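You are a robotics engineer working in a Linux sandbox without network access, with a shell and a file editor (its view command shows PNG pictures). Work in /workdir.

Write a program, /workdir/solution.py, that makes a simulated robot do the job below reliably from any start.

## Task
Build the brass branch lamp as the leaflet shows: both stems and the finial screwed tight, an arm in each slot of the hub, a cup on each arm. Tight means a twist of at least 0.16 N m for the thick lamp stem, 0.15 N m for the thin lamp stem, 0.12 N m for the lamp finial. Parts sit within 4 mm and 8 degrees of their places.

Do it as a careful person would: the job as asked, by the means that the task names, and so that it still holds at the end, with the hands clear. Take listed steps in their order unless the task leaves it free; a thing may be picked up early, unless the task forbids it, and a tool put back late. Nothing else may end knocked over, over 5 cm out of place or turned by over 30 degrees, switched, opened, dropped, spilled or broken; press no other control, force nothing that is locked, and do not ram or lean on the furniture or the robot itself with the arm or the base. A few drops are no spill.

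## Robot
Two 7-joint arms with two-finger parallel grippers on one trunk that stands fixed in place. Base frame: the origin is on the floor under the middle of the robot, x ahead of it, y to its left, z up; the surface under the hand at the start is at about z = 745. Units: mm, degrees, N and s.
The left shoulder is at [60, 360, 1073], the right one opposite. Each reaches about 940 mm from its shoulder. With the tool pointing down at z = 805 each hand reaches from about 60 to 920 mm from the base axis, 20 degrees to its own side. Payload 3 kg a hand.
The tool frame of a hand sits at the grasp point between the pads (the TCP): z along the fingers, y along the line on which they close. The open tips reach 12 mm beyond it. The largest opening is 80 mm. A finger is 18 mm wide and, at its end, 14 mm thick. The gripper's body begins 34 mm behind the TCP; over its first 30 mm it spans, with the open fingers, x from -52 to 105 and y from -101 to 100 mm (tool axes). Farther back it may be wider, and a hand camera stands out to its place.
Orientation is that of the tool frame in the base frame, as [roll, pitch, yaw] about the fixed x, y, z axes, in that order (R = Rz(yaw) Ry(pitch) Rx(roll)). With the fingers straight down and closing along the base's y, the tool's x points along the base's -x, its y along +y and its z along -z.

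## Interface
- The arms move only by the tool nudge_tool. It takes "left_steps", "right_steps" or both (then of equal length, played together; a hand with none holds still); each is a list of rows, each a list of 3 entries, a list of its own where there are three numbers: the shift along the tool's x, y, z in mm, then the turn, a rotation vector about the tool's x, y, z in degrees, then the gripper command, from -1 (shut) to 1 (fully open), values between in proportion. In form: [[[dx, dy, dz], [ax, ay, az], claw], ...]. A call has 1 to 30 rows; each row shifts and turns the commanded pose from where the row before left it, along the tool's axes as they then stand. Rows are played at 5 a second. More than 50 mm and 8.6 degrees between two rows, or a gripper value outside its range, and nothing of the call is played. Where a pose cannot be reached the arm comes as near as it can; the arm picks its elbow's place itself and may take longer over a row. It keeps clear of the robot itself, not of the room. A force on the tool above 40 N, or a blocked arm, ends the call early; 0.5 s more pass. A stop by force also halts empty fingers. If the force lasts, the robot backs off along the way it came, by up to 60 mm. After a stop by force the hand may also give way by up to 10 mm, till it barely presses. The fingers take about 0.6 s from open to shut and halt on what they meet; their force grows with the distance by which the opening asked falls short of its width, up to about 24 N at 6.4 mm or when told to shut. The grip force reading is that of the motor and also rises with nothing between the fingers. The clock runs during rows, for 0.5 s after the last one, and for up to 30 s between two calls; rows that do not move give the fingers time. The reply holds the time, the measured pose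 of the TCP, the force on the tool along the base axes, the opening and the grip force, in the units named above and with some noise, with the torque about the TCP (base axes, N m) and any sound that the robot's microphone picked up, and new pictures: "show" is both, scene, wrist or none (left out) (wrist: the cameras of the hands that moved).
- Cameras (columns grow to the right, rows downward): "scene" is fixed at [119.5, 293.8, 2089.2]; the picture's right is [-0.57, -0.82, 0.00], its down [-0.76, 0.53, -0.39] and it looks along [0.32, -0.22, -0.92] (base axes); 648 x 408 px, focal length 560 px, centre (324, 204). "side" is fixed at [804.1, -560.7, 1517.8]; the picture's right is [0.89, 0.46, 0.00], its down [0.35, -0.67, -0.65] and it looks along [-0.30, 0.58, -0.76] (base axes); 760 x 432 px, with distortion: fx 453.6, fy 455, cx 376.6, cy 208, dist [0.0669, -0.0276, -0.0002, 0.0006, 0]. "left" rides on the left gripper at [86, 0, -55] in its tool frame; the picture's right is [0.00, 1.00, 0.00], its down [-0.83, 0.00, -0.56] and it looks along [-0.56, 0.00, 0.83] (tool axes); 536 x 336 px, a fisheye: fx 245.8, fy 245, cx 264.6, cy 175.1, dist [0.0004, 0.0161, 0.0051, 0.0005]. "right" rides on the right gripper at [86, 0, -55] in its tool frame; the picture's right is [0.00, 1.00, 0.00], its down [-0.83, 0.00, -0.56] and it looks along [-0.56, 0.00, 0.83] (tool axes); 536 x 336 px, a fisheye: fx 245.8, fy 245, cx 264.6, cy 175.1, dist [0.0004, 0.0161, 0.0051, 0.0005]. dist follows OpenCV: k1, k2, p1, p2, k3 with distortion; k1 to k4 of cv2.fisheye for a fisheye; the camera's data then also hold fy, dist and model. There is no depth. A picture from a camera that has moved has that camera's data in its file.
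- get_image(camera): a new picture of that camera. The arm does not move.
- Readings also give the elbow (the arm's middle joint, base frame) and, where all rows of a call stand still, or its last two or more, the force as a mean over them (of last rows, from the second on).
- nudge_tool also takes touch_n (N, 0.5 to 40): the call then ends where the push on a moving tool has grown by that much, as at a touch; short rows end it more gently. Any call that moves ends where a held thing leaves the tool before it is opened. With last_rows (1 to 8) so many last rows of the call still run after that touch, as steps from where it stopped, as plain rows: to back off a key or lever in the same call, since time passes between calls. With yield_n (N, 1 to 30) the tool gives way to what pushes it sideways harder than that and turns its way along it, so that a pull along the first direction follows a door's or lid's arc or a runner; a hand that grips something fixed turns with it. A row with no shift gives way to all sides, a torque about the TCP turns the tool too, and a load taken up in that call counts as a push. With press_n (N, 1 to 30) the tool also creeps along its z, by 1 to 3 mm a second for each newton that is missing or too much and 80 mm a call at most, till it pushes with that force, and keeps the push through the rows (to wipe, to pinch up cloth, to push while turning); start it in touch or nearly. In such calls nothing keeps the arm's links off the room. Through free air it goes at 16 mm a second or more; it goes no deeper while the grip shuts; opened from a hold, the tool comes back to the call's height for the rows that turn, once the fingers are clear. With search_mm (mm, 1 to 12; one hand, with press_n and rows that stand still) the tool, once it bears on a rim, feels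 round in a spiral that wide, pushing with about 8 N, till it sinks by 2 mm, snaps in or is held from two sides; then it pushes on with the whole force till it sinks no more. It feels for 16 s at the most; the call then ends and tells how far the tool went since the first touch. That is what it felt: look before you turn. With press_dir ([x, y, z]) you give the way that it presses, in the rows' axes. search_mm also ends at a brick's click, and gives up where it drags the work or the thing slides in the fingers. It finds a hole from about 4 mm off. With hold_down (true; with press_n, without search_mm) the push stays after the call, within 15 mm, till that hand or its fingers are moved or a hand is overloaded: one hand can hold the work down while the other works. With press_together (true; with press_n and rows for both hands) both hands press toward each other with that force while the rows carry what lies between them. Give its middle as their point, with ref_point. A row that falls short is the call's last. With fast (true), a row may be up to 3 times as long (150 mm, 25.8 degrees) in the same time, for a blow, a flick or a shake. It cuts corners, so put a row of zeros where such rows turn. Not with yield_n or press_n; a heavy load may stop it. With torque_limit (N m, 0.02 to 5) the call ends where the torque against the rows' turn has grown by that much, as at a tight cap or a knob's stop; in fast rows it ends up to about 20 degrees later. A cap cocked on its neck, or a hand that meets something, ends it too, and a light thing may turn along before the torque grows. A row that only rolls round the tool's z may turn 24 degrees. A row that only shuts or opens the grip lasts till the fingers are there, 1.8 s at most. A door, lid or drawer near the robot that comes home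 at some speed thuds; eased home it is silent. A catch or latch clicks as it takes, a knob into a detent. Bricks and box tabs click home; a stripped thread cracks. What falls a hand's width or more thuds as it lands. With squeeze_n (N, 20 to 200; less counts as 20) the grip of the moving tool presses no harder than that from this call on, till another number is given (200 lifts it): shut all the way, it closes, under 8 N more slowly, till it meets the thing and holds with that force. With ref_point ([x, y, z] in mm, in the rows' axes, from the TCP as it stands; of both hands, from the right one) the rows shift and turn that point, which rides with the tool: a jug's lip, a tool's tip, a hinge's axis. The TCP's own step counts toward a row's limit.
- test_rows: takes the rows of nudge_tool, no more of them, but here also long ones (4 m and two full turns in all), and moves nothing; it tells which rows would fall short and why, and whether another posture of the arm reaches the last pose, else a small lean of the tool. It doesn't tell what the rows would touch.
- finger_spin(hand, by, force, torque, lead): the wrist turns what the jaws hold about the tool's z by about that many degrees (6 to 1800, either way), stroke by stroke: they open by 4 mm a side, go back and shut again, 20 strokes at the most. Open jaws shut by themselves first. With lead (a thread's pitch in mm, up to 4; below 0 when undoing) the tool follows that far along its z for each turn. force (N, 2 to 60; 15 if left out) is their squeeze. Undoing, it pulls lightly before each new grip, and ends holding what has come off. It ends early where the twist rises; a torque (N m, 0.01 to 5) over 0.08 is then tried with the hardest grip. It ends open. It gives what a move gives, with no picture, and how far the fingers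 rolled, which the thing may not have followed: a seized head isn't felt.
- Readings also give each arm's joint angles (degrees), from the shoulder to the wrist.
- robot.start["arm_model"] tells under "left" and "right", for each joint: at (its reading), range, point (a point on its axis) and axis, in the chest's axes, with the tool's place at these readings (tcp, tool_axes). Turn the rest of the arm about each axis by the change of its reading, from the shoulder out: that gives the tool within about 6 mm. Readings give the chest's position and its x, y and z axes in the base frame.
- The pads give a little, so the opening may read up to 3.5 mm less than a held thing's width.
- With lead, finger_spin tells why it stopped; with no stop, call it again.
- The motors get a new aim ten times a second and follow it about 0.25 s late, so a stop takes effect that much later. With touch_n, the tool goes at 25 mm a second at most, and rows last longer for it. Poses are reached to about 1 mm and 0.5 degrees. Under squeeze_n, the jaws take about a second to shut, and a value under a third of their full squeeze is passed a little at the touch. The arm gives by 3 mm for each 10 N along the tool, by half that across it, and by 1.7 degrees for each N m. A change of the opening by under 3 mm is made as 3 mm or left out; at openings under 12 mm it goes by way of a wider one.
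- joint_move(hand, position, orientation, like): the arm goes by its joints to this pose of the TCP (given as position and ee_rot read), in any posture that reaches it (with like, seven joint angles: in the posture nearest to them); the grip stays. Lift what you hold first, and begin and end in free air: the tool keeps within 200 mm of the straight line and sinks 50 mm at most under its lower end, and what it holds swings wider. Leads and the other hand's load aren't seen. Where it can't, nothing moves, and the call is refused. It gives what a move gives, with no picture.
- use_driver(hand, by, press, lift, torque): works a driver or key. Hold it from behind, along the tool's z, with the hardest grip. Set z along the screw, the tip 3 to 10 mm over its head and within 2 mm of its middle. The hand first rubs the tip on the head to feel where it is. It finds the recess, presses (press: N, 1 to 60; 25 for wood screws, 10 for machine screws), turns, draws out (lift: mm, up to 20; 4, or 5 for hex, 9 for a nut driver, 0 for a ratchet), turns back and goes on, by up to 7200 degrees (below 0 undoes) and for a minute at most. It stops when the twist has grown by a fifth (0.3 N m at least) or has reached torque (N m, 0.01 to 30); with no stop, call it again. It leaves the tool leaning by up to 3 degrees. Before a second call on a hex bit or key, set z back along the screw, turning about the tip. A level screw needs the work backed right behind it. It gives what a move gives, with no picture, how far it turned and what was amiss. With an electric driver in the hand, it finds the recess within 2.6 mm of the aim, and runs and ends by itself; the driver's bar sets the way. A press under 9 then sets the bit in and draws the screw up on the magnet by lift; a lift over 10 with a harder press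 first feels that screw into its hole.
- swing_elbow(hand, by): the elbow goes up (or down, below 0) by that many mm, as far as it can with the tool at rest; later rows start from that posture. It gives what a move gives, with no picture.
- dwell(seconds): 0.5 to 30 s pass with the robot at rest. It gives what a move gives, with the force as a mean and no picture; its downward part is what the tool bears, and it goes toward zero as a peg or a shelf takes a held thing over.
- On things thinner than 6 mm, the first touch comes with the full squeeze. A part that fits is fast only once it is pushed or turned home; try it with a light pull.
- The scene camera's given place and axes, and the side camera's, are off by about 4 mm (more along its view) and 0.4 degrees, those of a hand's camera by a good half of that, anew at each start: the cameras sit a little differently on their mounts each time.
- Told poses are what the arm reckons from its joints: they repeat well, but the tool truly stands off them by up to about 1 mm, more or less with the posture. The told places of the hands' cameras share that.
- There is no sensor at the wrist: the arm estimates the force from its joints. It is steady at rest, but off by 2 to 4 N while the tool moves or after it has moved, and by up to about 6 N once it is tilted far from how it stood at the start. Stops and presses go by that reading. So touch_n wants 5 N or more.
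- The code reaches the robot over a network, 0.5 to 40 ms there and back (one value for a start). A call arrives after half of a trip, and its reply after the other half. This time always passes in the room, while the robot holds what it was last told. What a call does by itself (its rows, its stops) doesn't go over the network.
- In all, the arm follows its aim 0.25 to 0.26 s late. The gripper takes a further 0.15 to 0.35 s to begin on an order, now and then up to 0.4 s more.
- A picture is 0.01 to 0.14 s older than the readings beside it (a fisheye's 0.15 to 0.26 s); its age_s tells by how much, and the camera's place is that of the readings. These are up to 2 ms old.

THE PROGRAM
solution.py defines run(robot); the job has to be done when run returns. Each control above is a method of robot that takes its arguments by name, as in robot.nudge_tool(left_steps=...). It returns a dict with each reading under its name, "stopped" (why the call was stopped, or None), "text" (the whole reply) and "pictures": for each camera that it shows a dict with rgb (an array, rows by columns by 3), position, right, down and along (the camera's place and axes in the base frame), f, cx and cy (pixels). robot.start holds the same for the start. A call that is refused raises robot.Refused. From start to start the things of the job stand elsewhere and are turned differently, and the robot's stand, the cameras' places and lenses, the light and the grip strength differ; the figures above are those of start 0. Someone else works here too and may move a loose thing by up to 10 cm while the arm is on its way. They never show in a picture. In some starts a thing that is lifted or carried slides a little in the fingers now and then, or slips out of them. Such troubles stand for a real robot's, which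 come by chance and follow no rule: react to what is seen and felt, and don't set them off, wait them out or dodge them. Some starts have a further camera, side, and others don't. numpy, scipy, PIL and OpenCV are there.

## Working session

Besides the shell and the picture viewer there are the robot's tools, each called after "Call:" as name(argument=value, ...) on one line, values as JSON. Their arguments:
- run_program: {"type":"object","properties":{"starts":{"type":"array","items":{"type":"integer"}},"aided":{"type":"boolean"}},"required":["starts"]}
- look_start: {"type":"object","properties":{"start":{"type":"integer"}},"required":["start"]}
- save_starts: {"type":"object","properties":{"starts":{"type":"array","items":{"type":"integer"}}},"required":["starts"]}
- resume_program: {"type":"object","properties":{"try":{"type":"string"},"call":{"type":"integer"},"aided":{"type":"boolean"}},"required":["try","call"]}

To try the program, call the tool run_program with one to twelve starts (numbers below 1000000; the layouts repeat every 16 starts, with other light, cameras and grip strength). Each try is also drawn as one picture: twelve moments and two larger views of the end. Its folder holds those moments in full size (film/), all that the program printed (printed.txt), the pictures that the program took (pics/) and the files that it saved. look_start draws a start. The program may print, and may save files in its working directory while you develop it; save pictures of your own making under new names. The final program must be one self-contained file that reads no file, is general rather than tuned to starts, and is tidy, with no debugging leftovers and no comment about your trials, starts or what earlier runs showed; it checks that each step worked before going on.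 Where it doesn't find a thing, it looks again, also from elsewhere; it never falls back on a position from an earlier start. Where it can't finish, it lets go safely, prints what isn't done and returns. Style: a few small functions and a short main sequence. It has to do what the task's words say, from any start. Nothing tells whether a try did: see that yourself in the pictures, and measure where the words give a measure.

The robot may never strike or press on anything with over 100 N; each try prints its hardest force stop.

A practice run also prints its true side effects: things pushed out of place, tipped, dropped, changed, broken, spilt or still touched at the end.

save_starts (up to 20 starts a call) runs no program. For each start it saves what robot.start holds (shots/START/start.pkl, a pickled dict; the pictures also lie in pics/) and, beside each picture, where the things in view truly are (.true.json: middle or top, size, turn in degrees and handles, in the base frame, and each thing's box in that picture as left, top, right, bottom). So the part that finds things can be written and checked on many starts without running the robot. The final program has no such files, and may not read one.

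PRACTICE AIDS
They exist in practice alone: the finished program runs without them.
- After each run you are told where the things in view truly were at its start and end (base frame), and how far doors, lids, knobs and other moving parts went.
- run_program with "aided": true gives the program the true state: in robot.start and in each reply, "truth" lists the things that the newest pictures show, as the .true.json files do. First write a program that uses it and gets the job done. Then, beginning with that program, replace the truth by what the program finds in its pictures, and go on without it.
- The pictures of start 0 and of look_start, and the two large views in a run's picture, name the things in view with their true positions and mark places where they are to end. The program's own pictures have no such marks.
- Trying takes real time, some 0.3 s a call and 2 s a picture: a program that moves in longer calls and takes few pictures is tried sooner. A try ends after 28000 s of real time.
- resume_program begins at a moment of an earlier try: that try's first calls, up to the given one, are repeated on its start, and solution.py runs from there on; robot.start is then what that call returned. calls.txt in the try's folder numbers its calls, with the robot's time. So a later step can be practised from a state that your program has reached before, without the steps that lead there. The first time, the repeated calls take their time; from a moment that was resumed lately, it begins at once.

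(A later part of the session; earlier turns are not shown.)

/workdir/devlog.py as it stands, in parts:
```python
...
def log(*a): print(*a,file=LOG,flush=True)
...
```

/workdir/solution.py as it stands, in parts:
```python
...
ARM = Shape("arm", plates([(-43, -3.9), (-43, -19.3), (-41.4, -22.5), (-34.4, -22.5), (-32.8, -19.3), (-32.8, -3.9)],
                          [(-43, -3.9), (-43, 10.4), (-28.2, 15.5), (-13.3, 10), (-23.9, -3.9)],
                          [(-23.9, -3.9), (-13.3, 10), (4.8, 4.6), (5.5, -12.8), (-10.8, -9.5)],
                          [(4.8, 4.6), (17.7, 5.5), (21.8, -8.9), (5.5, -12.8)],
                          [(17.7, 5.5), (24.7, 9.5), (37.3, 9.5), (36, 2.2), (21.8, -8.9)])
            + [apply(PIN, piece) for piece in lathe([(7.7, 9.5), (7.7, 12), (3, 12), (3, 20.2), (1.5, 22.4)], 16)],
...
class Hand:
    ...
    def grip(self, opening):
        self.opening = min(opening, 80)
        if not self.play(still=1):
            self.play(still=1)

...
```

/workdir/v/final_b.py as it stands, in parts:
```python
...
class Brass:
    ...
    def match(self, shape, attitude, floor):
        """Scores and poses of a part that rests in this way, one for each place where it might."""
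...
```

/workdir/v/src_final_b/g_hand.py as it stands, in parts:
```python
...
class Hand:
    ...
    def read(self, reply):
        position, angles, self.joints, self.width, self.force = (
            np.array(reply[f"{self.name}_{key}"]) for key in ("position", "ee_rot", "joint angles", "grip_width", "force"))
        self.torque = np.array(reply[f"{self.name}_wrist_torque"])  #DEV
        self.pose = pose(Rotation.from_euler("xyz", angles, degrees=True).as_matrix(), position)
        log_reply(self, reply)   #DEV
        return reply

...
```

```bash
cd /workdir; cat > t25.py <<'EOF'
import glob,re,collections,sys
stat=collections.defaultdict(lambda: collections.Counter()); bad=[]
hs=collections.defaultdict(lambda: collections.Counter())
for d in sorted(glob.glob('runs/0*_start*')):
    n=int(d[5:8])
    if n<int(sys.argv[1]): continue
    try: L=open(d+'/log.txt').read().split('\n')
    except: continue
    cur=None
    for i,l in enumerate(L):
        m=re.match(r'pick (.*) (left|right) hold (\d+) cost \S+ (\[.*\]) yaw (\S+) tilt (\S+)',l)
        h=re.match(r'handover (left|right) to hold (\d+)',l)
        if m:
            name=m[1]; cur=('pick',name,int(m[3]),'lying' if float(m[6])>45 else 'up'); stat[cur]['n']+=1; at=i; lifted=False
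        elif h:
            prev=cur; cur=('hand',name,int(h[2]),''); stat[cur]['n']+=1; at=i
        elif l.startswith('CHECKPOINT'): cur=None
        elif l.startswith('TROUBLE') and cur:
            stat[cur][l[8:].split(name)[-1].strip()[:16]]+=1; bad.append((d[5:],i,cur,i-at,l[8:])); cur=None
for k in sorted(stat): 
    print(k,dict(stat[k]))
for b in bad: print(b)
EOF
python3 t25.py 33; sed -n '/^def by_faces/,/^$/p;/^def by_edges/,/^$/p' src/b_shapes.py; cat src/g_hand.py
```

```text
('hand', 'arm', 0, '') {'n': 33, 'does not go in': 1, 'was stopped on i': 1, 'has slipped out': 2, 'the left hand fi': 1, 'was not handed o': 1}
('hand', 'arm', 1, '') {'n': 46, 'does not go in': 1, 'has slipped out': 1}
('hand', 'arm', 2, '') {'n': 96, 'does not go in': 3, 'has slipped out': 6}
('hand', 'arm', 3, '') {'n': 22, 'has slipped out': 1}
('hand', 'arm', 4, '') {'n': 1}
('hand', 'arm', 9, '') {'n': 10, '': 1}
('hand', 'arm', 10, '') {'n': 42, 'has slipped out': 1}
('hand', 'arm', 11, '') {'n': 47, 'was not handed o': 1}
('hand', 'arm', 12, '') {'n': 1}
('hand', 'arm', 20, '') {'n': 13}
('hand', 'arm', 21, '') {'n': 23, 'is not seen in t': 1, 'was not handed o': 1}
('hand', 'arm', 23, '') {'n': 12, 'was not handed o': 1}
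('hand', 'arm', 37, '') {'n': 5}
('hand', 'arm', 43, '') {'n': 1}
('hand', 'arm', 49, '') {'n': 1}
('hand', 'arm', 50, '') {'n': 4}
('hand', 'arm', 51, '') {'n': 1}
('hand', 'cup', 0, '') {'n': 8, 'has slipped out': 4}
('hand', 'finial', 0, '') {'n': 41}
('hand', 'thick stem', 0, '') {'n': 32}
('hand', 'thin stem', 0, '') {'n': 37, 'has slipped out': 1}
('pick', 'arm', 0, 'up') {'n': 14}
('pick', 'arm', 1, 'up') {'n': 14, 'was stopped on i': 1, 'is not where it ': 2, 'was not gripped': 1}
('pick', 'arm', 2, 'up') {'n': 1, 'was stopped on i': 1}
('pick', 'arm', 3, 'up') {'n': 2, 'was not gripped': 2}
('pick', 'arm', 4, 'up') {'n': 2, 'was not gripped': 1}
('pick', 'arm', 6, 'up') {'n': 48, 'has slipped out': 2}
('pick', 'arm', 7, 'up') {'n': 18, 'has slipped out': 1}
('pick', 'arm', 9, 'up') {'n': 5}
('pick', 'arm', 12, 'up') {'n': 11}
('pick', 'arm', 13, 'up') {'n': 2}
('pick', 'arm', 18, 'lying') {'n': 17, 'has slipped out': 1, 'was not gripped': 2}
('pick', 'arm', 19, 'lying') {'n': 3, 'was not gripped': 1}
('pick', 'arm', 21, 'lying') {'n': 4, 'was not gripped': 2}
('pick', 'arm', 22, 'lying') {'n': 50, 'has slipped out': 8}
('pick', 'arm', 23, 'lying') {'n': 10, 'was not gripped': 3}
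('pick', 'arm', 24, 'lying') {'n': 1}
('pick', 'arm', 39, 'lying') {'n': 1}
('pick', 'arm', 41, 'lying') {'n': 1}
('pick', 'arm', 43, 'lying') {'n': 25}
('pick', 'arm', 47, 'lying') {'n': 1}
('pick', 'arm', 50, 'lying') {'n': 16, 'was not gripped': 1}
('pick', 'arm', 51, 'lying') {'n': 7}
('pick', 'cup', 0, 'lying') {'n': 1, 'is not where it ': 1}
('pick', 'cup', 0, 'up') {'n': 232, 'does not sit rig': 1, 'is not where it ': 2, 'has slipped out': 13, 'was not gripped': 1, 'lay under the br': 1, 'the right arm wa': 1}
('pick', 'cup', 1, 'lying') {'n': 6, 'is not where it ': 1}
('pick', 'cup', 2, 'lying') {'n': 1}
('pick', 'cup', 3, 'lying') {'n': 3}
('pick', 'cup', 4, 'lying') {'n': 1, 'lay under the br': 1}
('pick', 'dish', 0, 'up') {'n': 44, 'has slipped out': 2, 'is not where it ': 2}
('pick', 'finial', 1, 'lying') {'n': 45, 'is not where it ': 3, 'has slipped out': 1}
('pick', 'hub', 0, 'up') {'n': 20, 'does not sit rig': 1, 'is not where it ': 1}
('pick', 'hub', 1, 'up') {'n': 23, 'has slipped out': 1, 'is not where it ': 1}
('pick', 'thick stem', 0, 'up') {'n': 8}
('pick', 'thick stem', 1, 'lying') {'n': 31, 'has slipped out': 1, 'is not where it ': 1}
('pick', 'thick stem', 3, 'lying') {'n': 4, 'is not where it ': 1}
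('pick', 'thin stem', 0, 'up') {'n': 4}
('pick', 'thin stem', 1, 'lying') {'n': 37, 'has slipped out': 2}
('pick', 'thin stem', 3, 'lying') {'n': 2}
('033_start42', 220, ('pick', 'hub', 0, 'up'), 61, 'the hub does not sit right')
('034_start44', 624, ('pick', 'arm', 23, 'lying'), 16, 'the arm was not gripped')
('034_start45', 467, ('pick', 'arm', 22, 'lying'), 13, 'the arm has slipped out')
('034_start45', 1145, ('hand', 'arm', 0, ''), 90, 'the arm does not go in')
('034_start45', 1677, ('pick', 'cup', 0, 'up'), 87, 'the cup does not sit right')
('035_start49', 247, ('hand', 'thin stem', 0, ''), 3, 'the thin stem has slipped out')
('035_start49', 985, ('hand', 'arm', 2, ''), 96, 'the arm does not go in')
('038_start116', 549, ('pick', 'arm', 22, 'lying'), 15, 'the arm has slipped out')
('038_start119', 399, ('pick', 'finial', 1, 'lying'), 8, 'the finial is not where it was')
('038_start119', 982, ('pick', 'arm', 19, 'lying'), 15, 'the arm was not gripped')
('038_start120', 918, ('hand', 'arm', 2, ''), 91, 'the arm does not go in')
('038_start121', 620, ('hand', 'arm', 11, ''), 15, 'the arm was not handed over')
('038_start121', 1080, ('pick', 'cup', 0, 'up'), 9, 'the cup is not where it was')
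('038_start122', 1199, ('pick', 'cup', 0, 'up'), 9, 'the cup is not where it was')
('038_start123', 155, ('pick', 'hub', 1, 'up'), 21, 'the hub has slipped out')
('038_start123', 591, ('pick', 'arm', 22, 'lying'), 15, 'the arm has slipped out')
('038_start123', 678, ('pick', 'arm', 18, 'lying'), 14, 'the arm has slipped out')
('038_start123', 1085, ('hand', 'arm', 10, ''), 3, 'the arm has slipped out')
('038_start124', 496, ('hand', 'arm', 0, ''), 11, 'the right arm was stopped on its way')
('038_start124', 745, ('pick', 'arm', 23, 'lying'), 17, 'the arm was not gripped')
('038_start126', 87, ('pick', 'thick stem', 1, 'lying'), 14, 'the thick stem has slipped out')
('038_start126', 381, ('pick', 'dish', 0, 'up'), 12, 'the dish has slipped out')
('038_start127', 424, ('pick', 'finial', 1, 'lying'), 9, 'the finial is not where it was')
('039_start128', 644, ('pick', 'arm', 6, 'up'), 15, 'the arm has slipped out')
('039_start128', 932, ('hand', 'arm', 2, ''), 49, 'the arm has slipped out')
('039_start128', 1384, ('pick', 'cup', 0, 'up'), 37, 'the cup has slipped out')
('039_start128', 1641, ('hand', 'cup', 0, ''), 50, 'the cup has slipped out')
('039_start129', 179, ('pick', 'hub', 0, 'up'), 7, 'the hub is not where it was')
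('039_start129', 644, ('hand', 'arm', 2, ''), 3, 'the arm has slipped out')
('039_start129', 989, ('hand', 'arm', 21, ''), 13, 'the arm is not seen in the fingers')
('039_start129', 1141, ('hand', 'arm', 0, ''), 52, 'the arm has slipped out')
('039_start129', 1601, ('pick', 'cup', 0, 'up'), 42, 'the cup has slipped out')
('039_start129', 1854, ('hand', 'cup', 0, ''), 51, 'the cup has slipped out')
('039_start130', 344, ('pick', 'finial', 1, 'lying'), 8, 'the finial is not where it was')
('039_start130', 1019, ('hand', 'arm', 9, ''), 21, 'no hand can seat the arm')
('039_start130', 1166, ('hand', 'arm', 2, ''), 46, 'the arm has slipped out')
('039_start130', 1662, ('pick', 'cup', 0, 'up'), 45, 'the cup has slipped out')
('039_start130', 1977, ('pick', 'cup', 0, 'up'), 13, 'the cup was not gripped')
('039_start130', 2113, ('pick', 'arm', 1, 'up'), 12, 'the left arm was stopped on its way')
('039_start130', 2348, ('pick', 'cup', 0, 'up'), 27, 'a cup lay under the branches')
('039_start130', 2634, ('pick', 'cup', 0, 'up'), 42, 'the cup has slipped out')
('039_start130', 2842, ('pick', 'arm', 2, 'up'), 22, 'the right arm was stopped on its way')
('039_start131', 81, ('pick', 'thick stem', 1, 'lying'), 8, 'the thick stem is not where it was')
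('039_start131', 301, ('pick', 'thin stem', 1, 'lying'), 15, 'the thin stem has slipped out')
('039_start131', 976, ('hand', 'arm', 0, ''), 55, 'the arm has slipped out')
('039_start131', 1205, ('hand', 'arm', 2, ''), 117, 'the arm does not go in')
('039_start131', 1642, ('pick', 'cup', 0, 'up'), 14, 'the cup has slipped out')
('039_start131', 1756, ('pick', 'cup', 0, 'up'), 40, 'the cup has slipped out')
('039_start131', 1999, ('pick', 'cup', 0, 'up'), 45, 'the cup has slipped out')
('039_start131', 2087, ('pick', 'cup', 1, 'lying'), 10, 'the cup is not where it was')
('039_start131', 2236, ('pick', 'cup', 0, 'up'), 21, 'the cup has slipped out')
('039_start133', 77, ('pick', 'thick stem', 3, 'lying'), 6, 'the thick stem is not where it was')
('039_start133', 757, ('hand', 'arm', 1, ''), 100, 'the arm does not go in')
('039_start133', 1110, ('hand', 'arm', 2, ''), 48, 'the arm has slipped out')
('039_start133', 1594, ('pick', 'cup', 0, 'up'), 42, 'the cup has slipped out')
('039_start133', 1812, ('pick', 'cup', 0, 'lying'), 12, 'the cup is not where it was')
('039_start133', 2005, ('pick', 'cup', 4, 'lying'), 23, 'a cup lay under the branches')
('039_start133', 2401, ('hand', 'cup', 0, ''), 49, 'the cup has slipped out')
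('039_start134', 374, ('pick', 'finial', 1, 'lying'), 15, 'the finial has slipped out')
('039_start134', 944, ('hand', 'arm', 2, ''), 48, 'the arm has slipped out')
('039_start134', 1123, ('hand', 'arm', 23, ''), 20, 'the arm was not handed over')
('039_start134', 1578, ('pick', 'cup', 0, 'up'), 43, 'the cup has slipped out')
('039_start134', 1844, ('hand', 'cup', 0, ''), 50, 'the cup has slipped out')
('039_start134', 1945, ('pick', 'arm', 4, 'up'), 22, 'the arm was not gripped')
('039_start137', 810, ('hand', 'arm', 2, ''), 47, 'the arm has slipped out')
('039_start137', 1326, ('pick', 'cup', 0, 'up'), 42, 'the cup has slipped out')
('039_start137', 1522, ('pick', 'cup', 0, 'up'), 63, 'the right arm was stopped on its way')
('039_start137', 1643, ('pick', 'cup', 0, 'up'), 41, 'the cup has slipped out')
('039_start138', 227, ('pick', 'thin stem', 1, 'lying'), 15, 'the thin stem has slipped out')
('039_start138', 874, ('hand', 'arm', 3, ''), 49, 'the arm has slipped out')
('039_start138', 993, ('pick', 'arm', 3, 'up'), 11, 'the arm was not gripped')
('039_start138', 1113, ('pick', 'arm', 3, 'up'), 12, 'the arm was not gripped')
('039_start138', 1228, ('pick', 'arm', 21, 'lying'), 26, 'the arm was not gripped')
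('039_start138', 1314, ('pick', 'arm', 21, 'lying'), 15, 'the arm was not gripped')
('039_start138', 1441, ('pick', 'arm', 1, 'up'), 20, 'the arm is not where it was')
('039_start138', 1570, ('pick', 'arm', 1, 'up'), 20, 'the arm is not where it was')
('039_start138', 1694, ('pick', 'arm', 1, 'up'), 17, 'the arm was not gripped')
('041_start140', 323, ('pick', 'dish', 0, 'up'), 8, 'the dish is not where it was')
('041_start140', 856, ('pick', 'arm', 50, 'lying'), 17, 'the arm was not gripped')
('041_start140', 1086, ('pick', 'arm', 23, 'lying'), 16, 'the arm was not gripped')
('041_start140', 1704, ('pick', 'cup', 0, 'up'), 21, 'the cup has slipped out')
('041_start149', 806, ('hand', 'arm', 0, ''), 25, 'the left hand finds no clear route')
('041_start149', 909, ('pick', 'arm', 6, 'up'), 13, 'the arm has slipped out')
('041_start151', 507, ('pick', 'arm', 18, 'lying'), 14, 'the arm was not gripped')
('041_start156', 749, ('hand', 'arm', 21, ''), 19, 'the arm was not handed over')
('041_start156', 847, ('pick', 'arm', 22, 'lying'), 14, 'the arm has slipped out')
('041_start156', 958, ('hand', 'arm', 0, ''), 20, 'the arm was not handed over')
('041_start156', 1057, ('pick', 'arm', 22, 'lying'), 15, 'the arm has slipped out')
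('041_start156', 1145, ('pick', 'arm', 22, 'lying'), 15, 'the arm has slipped out')
('041_start161', 322, ('pick', 'dish', 0, 'up'), 20, 'the dish has slipped out')
('041_start161', 643, ('pick', 'arm', 22, 'lying'), 15, 'the arm has slipped out')
('041_start161', 732, ('pick', 'arm', 22, 'lying'), 14, 'the arm has slipped out')
('041_start161', 828, ('hand', 'arm', 1, ''), 4, 'the arm has slipped out')
('041_start161', 1004, ('pick', 'arm', 7, 'up'), 15, 'the arm has slipped out')
('041_start165', 308, ('pick', 'dish', 0, 'up'), 8, 'the dish is not where it was')
('041_start167', 189, ('pick', 'hub', 1, 'up'), 8, 'the hub is not where it was')
('041_start167', 546, ('pick', 'arm', 18, 'lying'), 14, 'the arm was not gripped')
def by_faces(x, z, *leans, sides=(0, 180)):
    """Grasps on the two faces of an arm, with the camera toward its tab (side 0) or toward its pin."""
    return [(shift(x, 0, z) @ lean @ turn(Z, side) @ DOWN, 4.2) for lean in leaning(*leans) for side in sides]

def by_edges(x, z, slope, width, *leans):
    """Grasps on two edges of an arm, from either face."""
    return [(shift(x, 0, z) @ turn(Y, slope) @ turn(X, face) @ shift(z=6) @ lean @ turn(Z, side) @ DOWN, width)
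            for lean in leaning(*leans) for face in (90, -90) for side in (0, 180)]



# ---------------------------------------------------------------- parts and hands

class Part:
    """A part, at an offset from what carries it: another part, a hand or nothing."""

    def __init__(self, shape, offset, carrier=None):
        self.shape, self.offset, self.carrier = shape, offset, carrier

    @property
    def pose(self):
        return self.carrier.pose @ self.offset if self.carrier else self.offset

    def put(self, place, carrier=None):
        self.offset, self.carrier = inverse(carrier.pose) @ place if carrier else place, carrier

    @property
    def cloud(self):
        return apply(self.pose, self.shape.cloud)


class Hand:
    """One arm with its gripper and its camera."""

    def __init__(self, robot, name):
        self.robot, self.name, self.chain = robot, name, Chain(robot.start, name)
        self.camera_error, self.opening = np.eye(4), 80
        self.part = self.hold = None   # what it holds, and by which of that shape's grasps
        self.read(robot.start)
        self.aim, self.trail = self.pose, self.joints   # the pose last asked for, and the stations of the last route

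    def read(self, reply):
        position, angles, self.joints, self.width, self.force = (
            np.array(reply[f"{self.name}_{key}"]) for key in ("position", "ee_rot", "joint angles", "grip_width", "force"))
        self.torque = np.array(reply[f"{self.name}_wrist_torque"])  #DEV
        self.pose = pose(Rotation.from_euler("xyz", angles, degrees=True).as_matrix(), position)
        log_reply(self, reply)   #DEV
        return reply

    def play(self, path=(), still=0, **options):
        """Leads the tool through poses; tells whether nothing stopped it."""
        poses = np.array([self.aim, *path])
        steps = [*(inverse(poses[:-1]) @ poses[1:]), *[np.eye(4)] * still]
        rows = [[step[:3, 3].round(4).tolist(), rotation_vector(step).round(4).tolist(), float(self.opening / 40 - 1)]
                for step in steps]
        for first in range(0, len(rows), 30):
            reply = self.robot.nudge_tool(**{self.name + "_steps": rows[first:first + 30]}, show="none", **options)
            if self.read(reply)["stopped"]:
                break
        free = not reply["stopped"] and gap(self.pose, poses[-1])[0] < 8
        self.aim = poses[-1] if free else self.pose
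        return free

    def go(self, goal, step=25, **options):
        return self.play(line(self.aim, goal, step), **options)

    def mishap(self):
        """The trouble behind a move that was cut short."""
        lost = self.part and self.empty
        return Trouble(f"the {self.part.shape.name} has slipped out" if lost else f"the {self.name} arm was stopped on its way")

    def move(self, goal, step=25):
        if not self.go(goal, step):
            raise self.mishap()

    def feel(self, goal, step=5, force=6):
        """Goes straight to a pose till something is in the way; returns how far short of it the tool stays."""
        for _ in range(5):
            before = gap(self.pose, goal)[0]
            if self.go(goal, step, touch_n=force) or not 2.5 < gap(self.pose, goal)[0] < before - 1.5:
                break
        return gap(self.pose, goal)[0]

    def swing(self, goal, joints):
        """Goes to a pose by the joints; where the tool lies flat the arm's own planner is not trusted with the way."""
        angles = np.linspace(self.joints, joints, 2 + int(np.abs(joints - self.joints).sum() / 8))
        tools = np.array([*self.chain.forward(angles[:-1])[0], goal])
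        last = np.flatnonzero(tools[:, 2, 2] < -0.6).max(initial=0)
        done = last if last and self.jump(tools[last], angles[last]) else 0
        if done < len(tools) - 1:
            self.play(tools[done + 1:], fast=True)
            if gap(self.pose, goal)[0] < 8 and np.abs(joints - self.joints).max() > 12:
                self.jump(goal, joints)
        if gap(self.pose, goal)[0] > 8:
            raise self.mishap()

    def jump(self, goal, joints):
        """One move by the joints; tells whether the robot took it on."""
        angles = Rotation.from_matrix(goal[:3, :3]).as_euler("xyz", degrees=True)
        try:
            reply = self.read(self.robot.joint_move(hand=self.name, position=goal[:3, 3].tolist(),
                                                    orientation=angles.tolist(), like=joints.tolist()))
        except self.robot.Refused:
            log("REFUSED", joints)  #DEV
            return False
        if np.abs(joints - self.joints).max() > 8: log("POSTURE", joints)  #DEV
        self.aim = self.pose
        if reply["stopped"]:
            raise self.mishap()
        return True

    def grip(self, opening):
        self.opening = min(opening, 80)
        if not self.play(still=1):
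            self.play(still=1)

    def look(self):
        time.sleep(0.3)   # a picture is that old
        picture = self.robot.get_image(camera=self.name)["pictures"][self.name]
        log_picture(self, picture)   #DEV
        return View(picture, self, [(hand.pose, hand_boxes(hand.width)) for hand in (self, self.other)])

    @property
    def empty(self):
        return not self.part or self.width < 0.4 * self.part.shape.widths[self.hold]

    @property
    def grasp(self):
        """The tool's pose on the part that it holds."""
        return inverse(self.part.offset)

    def balls(self, joints=None):
        """The whole arm as an obstacle: as it stands, or at these joint angles."""
        tool = self.pose if joints is None else self.chain.forward(joints[None])[0][0]
        links = self.chain.links((self.joints if joints is None else joints)[None])[0]
        pillar = as_balls(self.chain.points[0] - np.outer((0, 90, 180, 270), Z), 105)
        return np.vstack([hand_balls(tool, self.width)[::3], links[:-2], pillar])

    @property
    def parked(self):
        """Its joint angles when it is out of the way."""
        return np.array([-8, -20, 0, 140, 0, 60, np.clip(self.joints[6], -185, 95)])

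    def effort(self, joints):
        """The cost of going to each row of joint angles, and of getting away again."""
        return np.abs(joints - self.joints).max(1) / 100 + norm((joints - self.parked)[:, :6]) / 60
```

```bash
cd /workdir; cat > t26.py <<'EOF'
import glob,re,sys
import numpy as np
from scipy.spatial.transform import Rotation as R
import importlib.util
spec=importlib.util.spec_from_file_location('s','solution.py'); s=importlib.util.module_from_spec(spec); spec.loader.exec_module(s)
num=r'-?\d+\.?\d*'
rows=[]
for d in sorted(glob.glob('runs/0*_start*')):
    n=int(d[5:8])
    if n<33: continue
    try: L=open(d+'/log.txt').read().split('\n')
    except: continue
    for i,l in enumerate(L):
        m=re.match(r'pick arm (left|right) hold (\d+) cost \S+ (\[.*\]) yaw (\S+) tilt (\S+)',l)
        if m and float(m[5])>45:
            blk=L[i:i+40]; part=None; out='ok'; w=None
            for k,b in enumerate(blk):
                if re.match(r'\s+arm \[',b) and w is None: part=b
                if 'width' in b and 'nominal' in b and w is None:
                    w=b; grip=blk[k-1]; sh=[x for x in blk[:k] if 'short' in x][-1]
                if b.startswith('TROUBLE'): out=b[12:]; break
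                if b.startswith(('CHECK','put down')) or (b.startswith('handover') and k>0 and not any('TROUBLE' in x for x in blk[k:k+5])): break
            if w is None: continue
            g=[float(x) for x in re.findall(num,grip.split(' t',1)[1])]
            p=[float(x) for x in re.findall(num,part)]
            Rm=R.from_euler('xyz',g[4:7],degrees=True).as_matrix()
            yaw=np.radians(p[3]); ex=np.array([np.cos(yaw),np.sin(yaw),0]); ez=np.array([np.sin(yaw),-np.cos(yaw),0])
            wd=g[10]
            tips=[np.array(g[1:4])+Rm@np.array([a,b*wd/2,12]) for a in(-9,9) for b in(-1,1)]
            rel=np.array(g[1:4])+Rm@[0,0,10]-p[:3]
            rows.append((int(m[2]),d[5:],f'part z {p[2]:.1f} tilt {p[4]:.0f} tool z {g[3]:.1f} roll {np.degrees(np.arcsin(Rm[2,1])):.0f} pitch {np.degrees(np.arcsin(Rm[2,0])):.0f} tips {min(t[2] for t in tips):.1f}..{max(t[2] for t in tips):.1f} at x {rel@ex:.1f} z {-abs(rel@ez):.1f} w {wd} F {g[9]} {sh.split()[1]} {out}'))
for r in sorted(rows):
    if r[0] in eval(sys.argv[1]): print(*r)
EOF
python3 t26.py "(21,22,23,24,18,19)"; python3 - <<'EOF'
import importlib.util,numpy as np
spec=importlib.util.spec_from_file_location('s','/workdir/solution.py'); s=importlib.util.module_from_spec(spec); spec.loader.exec_module(s)
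np.set_printoptions(precision=2,suppress=True)
for i,(g,w) in enumerate(zip(s.ARM.grasps,s.ARM.widths)):
    if i in (17,18,19,20,21,22,23,24,25,26,29,43,50): print(i,w,g[:3,3],'x',g[:3,0],'z',g[:3,2])
EOF
```

```text
18 034_start44 part z 758.3 tilt 90 tool z 766.1 roll -0 pitch 0 tips 754.1..754.1 at x -38.9 z -21.5 w -0.11 F 3.4 2.2 ok
18 035_start59 part z 755.6 tilt 71 tool z 759.6 roll 0 pitch 19 tips 745.3..751.2 at x -37.8 z -17.4 w 0.08 F 1.7 1.4 ok
18 038_start116 part z 758.9 tilt 90 tool z 765.4 roll -0 pitch 0 tips 753.4..753.4 at x -38.3 z -20.9 w -0.14 F 3.1 1.4 ok
18 038_start119 part z 758.6 tilt 90 tool z 765.6 roll 0 pitch 0 tips 753.6..753.6 at x -34.4 z -21.3 w -0.09 F 2.4 1.6 ok
18 038_start123 part z 755.8 tilt 71 tool z 760.6 roll 0 pitch 30 tips 745.7..754.8 at x -38.0 z -18.0 w 0.02 F 0.9 2.5 arm has slipped out
18 038_start124 part z 758.5 tilt 90 tool z 765.2 roll -0 pitch 0 tips 753.2..753.2 at x -38.4 z -21.1 w 0.01 F 1.0 1.2 ok
18 039_start133 part z 754.6 tilt 90 tool z 765.3 roll 0 pitch 0 tips 753.3..753.3 at x -38.9 z -21.1 w 0.3 F 3.7 1.6 ok
18 041_start140 part z 758.3 tilt 90 tool z 765.1 roll -0 pitch 0 tips 753.1..753.1 at x -37.9 z -22.1 w 0.02 F 5.3 1.6 ok
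18 041_start149 part z 754.8 tilt 90 tool z 765.5 roll 0 pitch -1 tips 753.4..753.6 at x -38.7 z -20.7 w -0.09 F 1.4 1.4 ok
18 041_start151 part z 755.7 tilt 84 tool z 758.2 roll -0 pitch 5 tips 745.4..747.1 at x -37.3 z -20.1 w 0.02 F 1.5 1.7 arm was not gripped
18 041_start156 part z 758.5 tilt 90 tool z 765.1 roll -0 pitch 0 tips 753.1..753.1 at x -39.2 z -20.8 w 0.01 F 1.6 1.4 ok
18 041_start161 part z 754.5 tilt 90 tool z 765.6 roll 0 pitch -0 tips 753.6..753.6 at x -38.2 z -21.2 w -0.13 F 2.6 1.6 arm has slipped out
18 041_start161 part z 758.9 tilt 90 tool z 765.6 roll -0 pitch 0 tips 753.6..753.6 at x -38.8 z -21.4 w -0.12 F 4.9 1.6 ok
18 041_start165 part z 754.5 tilt 90 tool z 765.4 roll 0 pitch 0 tips 753.4..753.4 at x -37.7 z -20.1 w -0.08 F 1.7 1.7 ok
18 041_start167 part z 756.2 tilt 84 tool z 756.5 roll 0 pitch 6 tips 743.7..745.5 at x -37.6 z -20.3 w 0.11 F 1.5 1.6 arm was not gripped
18 041_start167 part z 758.6 tilt 90 tool z 767.5 roll -4 pitch 0 tips 755.5..755.6 at x -37.6 z -21.0 w -0.03 F 2.3 1.5 ok
18 041_start167 part z 758.8 tilt 90 tool z 765.0 roll -0 pitch 0 tips 752.9..753.1 at x -34.1 z -21.0 w -0.11 F 1.6 1.1 ok
19 033_start40 part z 758.1 tilt 90 tool z 764.2 roll 4 pitch -0 tips 752.2..752.3 at x -37.3 z -21.0 w -0.03 F 3.1 1.2 ok
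19 041_start151 part z 758.4 tilt 90 tool z 767.2 roll 4 pitch -0 tips 755.2..755.3 at x -37.4 z -20.9 w -0.18 F 1.5 1.6 ok
21 033_start42 part z 758.1 tilt 90 tool z 767.2 roll -0 pitch -12 tips 753.6..757.3 at x -38.4 z -18.8 w 0.01 F 2.5 1.5 ok
21 038_start122 part z 758.4 tilt 90 tool z 766.8 roll -0 pitch -12 tips 753.2..756.9 at x -38.2 z -18.4 w 0.3 F 0.6 1.0 ok
21 039_start138 part z 763.4 tilt 92 tool z 769.6 roll -5 pitch -10 tips 756.3..759.4 at x -36.9 z -18.4 w -0.19 F -1.3 1.9 arm was not gripped
21 039_start138 part z 764.1 tilt 92 tool z 768.6 roll -3 pitch 27 tips 753.8..762.1 at x -37.5 z -26.2 w -0.09 F -0.1 1.0 arm was not gripped
22 033_start38 part z 758.7 tilt 90 tool z 767.0 roll -0 pitch 12 tips 753.4..757.1 at x -38.5 z -18.7 w -0.05 F 1.8 1.4 ok
22 033_start40 part z 755.8 tilt 84 tool z 759.4 roll -0 pitch 18 tips 745.2..750.8 at x -37.6 z -18.5 w -0.26 F 0.4 1.1 ok
22 033_start40 part z 758.5 tilt 90 tool z 766.8 roll 0 pitch 12 tips 753.2..756.9 at x -37.7 z -19.2 w -0.07 F 3.3 1.3 ok
22 033_start40 part z 758.8 tilt 90 tool z 766.5 roll 0 pitch 12 tips 752.9..756.7 at x -38.6 z -18.8 w -0.01 F 3.3 0.9 ok
22 034_start45 part z 758.3 tilt 90 tool z 767.5 roll -2 pitch 12 tips 753.9..757.6 at x -38.2 z -18.3 w -0.22 F 0.8 0.9 ok
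22 034_start45 part z 758.4 tilt 90 tool z 766.5 roll -0 pitch 12 tips 752.9..756.5 at x -38.1 z -18.9 w -0.15 F 3.1 1.0 ok
22 034_start45 part z 758.4 tilt 90 tool z 766.6 roll 0 pitch 11 tips 753.1..756.6 at x -38.3 z -19.3 w -0.1 F 1.6 1.2 arm has slipped out
22 034_start45 part z 758.4 tilt 90 tool z 766.9 roll 0 pitch 12 tips 753.3..757.0 at x -37.8 z -19.3 w 0.0 F 2.2 1.5 ok
22 034_start45 part z 758.6 tilt 90 tool z 766.7 roll 0 pitch 12 tips 753.1..756.8 at x -38.1 z -19.6 w 0.0 F 1.7 1.4 ok
22 034_start47 part z 756.7 tilt 96 tool z 764.0 roll -10 pitch 6 tips 751.3..753.2 at x -37.3 z -19.2 w -0.07 F 3.2 1.4 ok
22 034_start47 part z 758.7 tilt 90 tool z 766.5 roll -0 pitch 12 tips 752.9..756.7 at x -38.1 z -18.6 w -0.1 F 5.1 0.9 ok
22 035_start49 part z 755.8 tilt 90 tool z 759.7 roll -5 pitch 12 tips 746.1..749.9 at x -38.4 z -18.7 w -0.03 F 0.0 1.2 ok
22 035_start49 part z 758.8 tilt 90 tool z 766.4 roll -0 pitch 12 tips 752.8..756.5 at x -38.6 z -18.7 w 0.24 F 4.1 1.0 ok
22 035_start59 part z 755.4 tilt 90 tool z 758.8 roll -0 pitch 12 tips 745.2..749.0 at x -41.4 z -18.6 w 0.24 F 3.8 1.3 ok
22 038_start116 part z 755.1 tilt 84 tool z 767.1 roll -0 pitch 17 tips 752.9..758.4 at x -37.4 z -18.3 w 0.27 F 0.1 1.1 ok
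22 038_start116 part z 759.8 tilt 87 tool z 768.2 roll -2 pitch 15 tips 754.3..758.9 at x -33.2 z -18.2 w 0.21 F -1.4 1.2 arm has slipped out
22 038_start120 part z 756.2 tilt 84 tool z 759.4 roll -0 pitch 18 tips 745.2..750.7 at x -37.7 z -18.4 w -0.03 F 1.5 1.4 ok
22 038_start120 part z 758.3 tilt 90 tool z 764.6 roll -4 pitch 12 tips 751.0..754.8 at x -37.0 z -18.4 w -0.18 F 0.0 1.8 ok
22 038_start120 part z 758.6 tilt 90 tool z 766.3 roll -0 pitch 12 tips 752.7..756.4 at x -38.6 z -19.4 w -0.01 F 3.2 1.2 ok
22 038_start120 part z 758.7 tilt 90 tool z 767.0 roll -0 pitch 12 tips 753.4..757.1 at x -37.7 z -19.0 w 0.07 F 0.3 1.5 ok
22 038_start122 part z 758.5 tilt 90 tool z 766.6 roll -0 pitch 12 tips 753.0..756.7 at x -38.3 z -19.2 w 0.2 F 4.5 1.1 ok
22 038_start123 part z 755.9 tilt 71 tool z 761.1 roll -0 pitch 31 tips 746.2..755.4 at x -38.4 z -16.7 w -0.05 F 1.0 2.3 arm has slipped out
22 038_start123 part z 755.9 tilt 91 tool z 762.1 roll -9 pitch 11 tips 748.7..752.2 at x -36.2 z -18.9 w -0.14 F -0.4 0.7 ok
22 038_start123 part z 756.2 tilt 72 tool z 760.3 roll -0 pitch 30 tips 745.4..754.4 at x -37.5 z -16.0 w 0.12 F 4.7 1.7 ok
22 038_start124 part z 758.7 tilt 90 tool z 766.7 roll -0 pitch 12 tips 753.1..756.8 at x -38.9 z -19.8 w -0.09 F 2.7 1.6 ok
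22 038_start125 part z 758.3 tilt 90 tool z 766.4 roll 0 pitch 12 tips 752.8..756.5 at x -37.8 z -19.1 w 0.04 F 3.7 0.9 ok
22 038_start125 part z 758.5 tilt 90 tool z 767.3 roll -0 pitch 12 tips 753.7..757.4 at x -39.1 z -18.3 w -0.07 F 0.8 1.6 ok
22 038_start125 part z 758.5 tilt 90 tool z 767.6 roll -3 pitch 12 tips 754.0..757.8 at x -37.0 z -18.5 w 0.28 F 1.2 1.5 ok
22 038_start125 part z 758.7 tilt 90 tool z 767.2 roll -0 pitch 12 tips 753.6..757.3 at x -37.7 z -18.9 w 0.0 F 2.5 1.9 ok
22 038_start127 part z 756.4 tilt 96 tool z 763.3 roll -9 pitch 6 tips 750.5..752.5 at x -37.2 z -19.4 w -0.34 F 1.6 0.7 ok
22 038_start127 part z 758.6 tilt 90 tool z 766.6 roll -0 pitch 12 tips 753.0..756.8 at x -38.1 z -18.9 w -0.41 F 3.3 1.1 ok
22 039_start128 part z 758.5 tilt 90 tool z 766.8 roll -0 pitch 12 tips 753.2..756.9 at x -37.8 z -18.5 w -0.37 F 3.1 1.3 ok
22 039_start129 part z 755.6 tilt 90 tool z 760.7 roll -5 pitch 12 tips 747.1..750.9 at x -37.3 z -19.6 w 0.08 F 5.0 1.1 ok
22 039_start129 part z 758.6 tilt 90 tool z 766.9 roll -0 pitch 12 tips 753.3..757.0 at x -38.4 z -19.1 w 0.03 F 3.1 1.3 arm has slipped out
22 039_start129 part z 758.8 tilt 90 tool z 766.8 roll 0 pitch 12 tips 753.2..756.9 at x -37.9 z -18.6 w -0.09 F -0.2 1.2 ok
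22 039_start129 part z 758.9 tilt 90 tool z 766.7 roll 0 pitch 12 tips 753.1..756.7 at x -38.3 z -18.4 w -0.09 F -0.9 1.2 ok
22 039_start131 part z 757.6 tilt 90 tool z 766.9 roll -3 pitch 12 tips 753.3..757.0 at x -40.9 z -19.1 w 0.17 F 1.8 0.3 ok
22 039_start131 part z 758.9 tilt 90 tool z 767.0 roll -0 pitch 12 tips 753.4..757.2 at x -38.0 z -18.6 w 0.1 F 0.8 1.4 ok
22 039_start134 part z 758.3 tilt 90 tool z 766.5 roll -0 pitch 12 tips 752.9..756.7 at x -38.3 z -19.0 w 0.04 F 1.6 0.8 ok
22 039_start134 part z 758.5 tilt 90 tool z 766.3 roll 0 pitch 12 tips 752.7..756.4 at x -38.5 z -18.5 w 0.16 F 2.1 0.9 ok
22 039_start137 part z 758.5 tilt 90 tool z 765.7 roll 0 pitch 12 tips 752.1..755.8 at x -37.9 z -19.0 w 0.15 F -1.2 0.9 ok
22 039_start138 part z 758.7 tilt 90 tool z 767.3 roll 0 pitch 12 tips 753.7..757.5 at x -37.8 z -18.9 w 0.02 F -2.2 1.7 ok
22 041_start155 part z 755.7 tilt 90 tool z 759.8 roll -0 pitch 12 tips 746.2..750.0 at x -42.2 z -18.7 w 0.3 F 1.4 1.9 ok
22 041_start156 part z 758.5 tilt 90 tool z 766.8 roll 0 pitch 12 tips 753.2..756.9 at x -42.3 z -19.1 w -0.42 F 2.6 1.2 ok
22 041_start156 part z 758.5 tilt 90 tool z 768.9 roll -4 pitch 12 tips 755.3..759.1 at x -37.2 z -18.7 w -0.17 F 0.3 1.3 arm has slipped out
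22 041_start156 part z 758.8 tilt 90 tool z 768.1 roll -4 pitch 12 tips 754.5..758.3 at x -37.9 z -19.1 w -0.1 F 2.9 1.0 arm has slipped out
22 041_start156 part z 758.9 tilt 90 tool z 768.6 roll -4 pitch 12 tips 755.0..758.8 at x -37.8 z -19.4 w -0.13 F 0.8 1.4 arm has slipped out
22 041_start161 part z 755.1 tilt 90 tool z 760.4 roll -5 pitch 12 tips 746.9..750.5 at x -37.6 z -18.3 w -0.03 F 1.5 0.7 ok
22 041_start161 part z 758.3 tilt 90 tool z 768.9 roll -4 pitch 12 tips 755.3..759.1 at x -37.0 z -18.6 w -0.32 F 2.5 1.4 arm has slipped out
22 041_start161 part z 758.5 tilt 90 tool z 768.7 roll -4 pitch 12 tips 755.1..758.9 at x -37.6 z -20.6 w -0.35 F 3.1 2.4 arm has slipped out
23 033_start41 part z 758.8 tilt 90 tool z 766.8 roll 0 pitch -12 tips 753.2..756.9 at x -38.2 z -18.7 w 0.0 F 4.7 1.2 ok
23 033_start42 part z 758.5 tilt 90 tool z 767.3 roll -0 pitch -12 tips 753.7..757.4 at x -37.7 z -19.4 w 0.2 F 4.5 2.2 ok
23 034_start44 part z 755.4 tilt 90 tool z 765.6 roll 0 pitch 0 tips 753.5..753.7 at x 31.3 z -21.6 w 0.08 F 6.9 1.7 ok
23 034_start44 part z 758.0 tilt 90 tool z 766.9 roll 3 pitch -12 tips 753.4..757.0 at x -37.8 z -18.2 w 0.23 F 2.4 1.8 arm was not gripped
23 035_start48 part z 758.4 tilt 90 tool z 767.2 roll -0 pitch -12 tips 753.6..757.3 at x -38.0 z -19.7 w 0.0 F 0.3 1.8 ok
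23 038_start118 part z 758.7 tilt 90 tool z 767.2 roll 0 pitch -12 tips 753.6..757.3 at x -37.8 z -19.2 w 0.31 F 2.2 1.7 ok
23 038_start121 part z 758.6 tilt 90 tool z 766.6 roll 0 pitch -12 tips 753.0..756.8 at x -38.6 z -18.3 w 0.04 F 1.9 1.2 ok
23 038_start124 part z 758.6 tilt 90 tool z 766.0 roll 4 pitch -12 tips 752.4..756.1 at x -37.5 z -18.2 w -0.28 F 3.8 0.7 arm was not gripped
23 039_start128 part z 758.5 tilt 90 tool z 766.7 roll 0 pitch -12 tips 753.1..756.9 at x -38.9 z -18.6 w -0.29 F 2.6 1.2 ok
23 041_start140 part z 757.9 tilt 90 tool z 766.1 roll 5 pitch -12 tips 752.5..756.2 at x -41.4 z -19.9 w -0.07 F -0.8 1.2 arm was not gripped
24 039_start129 part z 758.5 tilt 90 tool z 767.8 roll 0 pitch -25 tips 753.1..760.7 at x -42.2 z -25.5 w 0.15 F 1.4 1.0 ok
17 9.5 [-37.9  -6.  -21. ] x [ 0.  0. -1.] z [-0.  1.  0.]
18 9.5 [-37.9   6.  -21. ] x [-0. -0.  1.] z [-0. -1. -0.]
19 9.5 [-37.9   6.  -21. ] x [ 0. -0. -1.] z [-0. -1.  0.]
20 9.5 [-37.9  -6.  -21. ] x [-0.   -0.21  0.98] z [-0.    0.98  0.21]
21 9.5 [-37.9  -6.  -21. ] x [ 0.    0.21 -0.98] z [-0.    0.98  0.21]
22 9.5 [-37.9   6.  -21. ] x [-0.    0.21  0.98] z [-0.   -0.98  0.21]
23 9.5 [-37.9   6.  -21. ] x [ 0.   -0.21 -0.98] z [-0.   -0.98  0.21]
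24 9.5 [-37.9  -6.  -21. ] x [-0.    0.42  0.91] z [-0.    0.91 -0.42]
25 9.5 [-37.9  -6.  -21. ] x [ 0.   -0.42 -0.91] z [-0.    0.91 -0.42]
26 9.5 [-37.9   6.  -21. ] x [-0.   -0.42  0.91] z [-0.   -0.91 -0.42]
29 17.5 [-3. -6. -2.] x [ 0.97  0.   -0.24] z [-0.  1. -0.]
43 16.5 [12.  6. -3.] x [ 0.99 -0.    0.16] z [-0. -1. -0.]
50 6.0 [32.  6. 22.] x [-0. -0.  1.] z [-0. -1. -0.]
```

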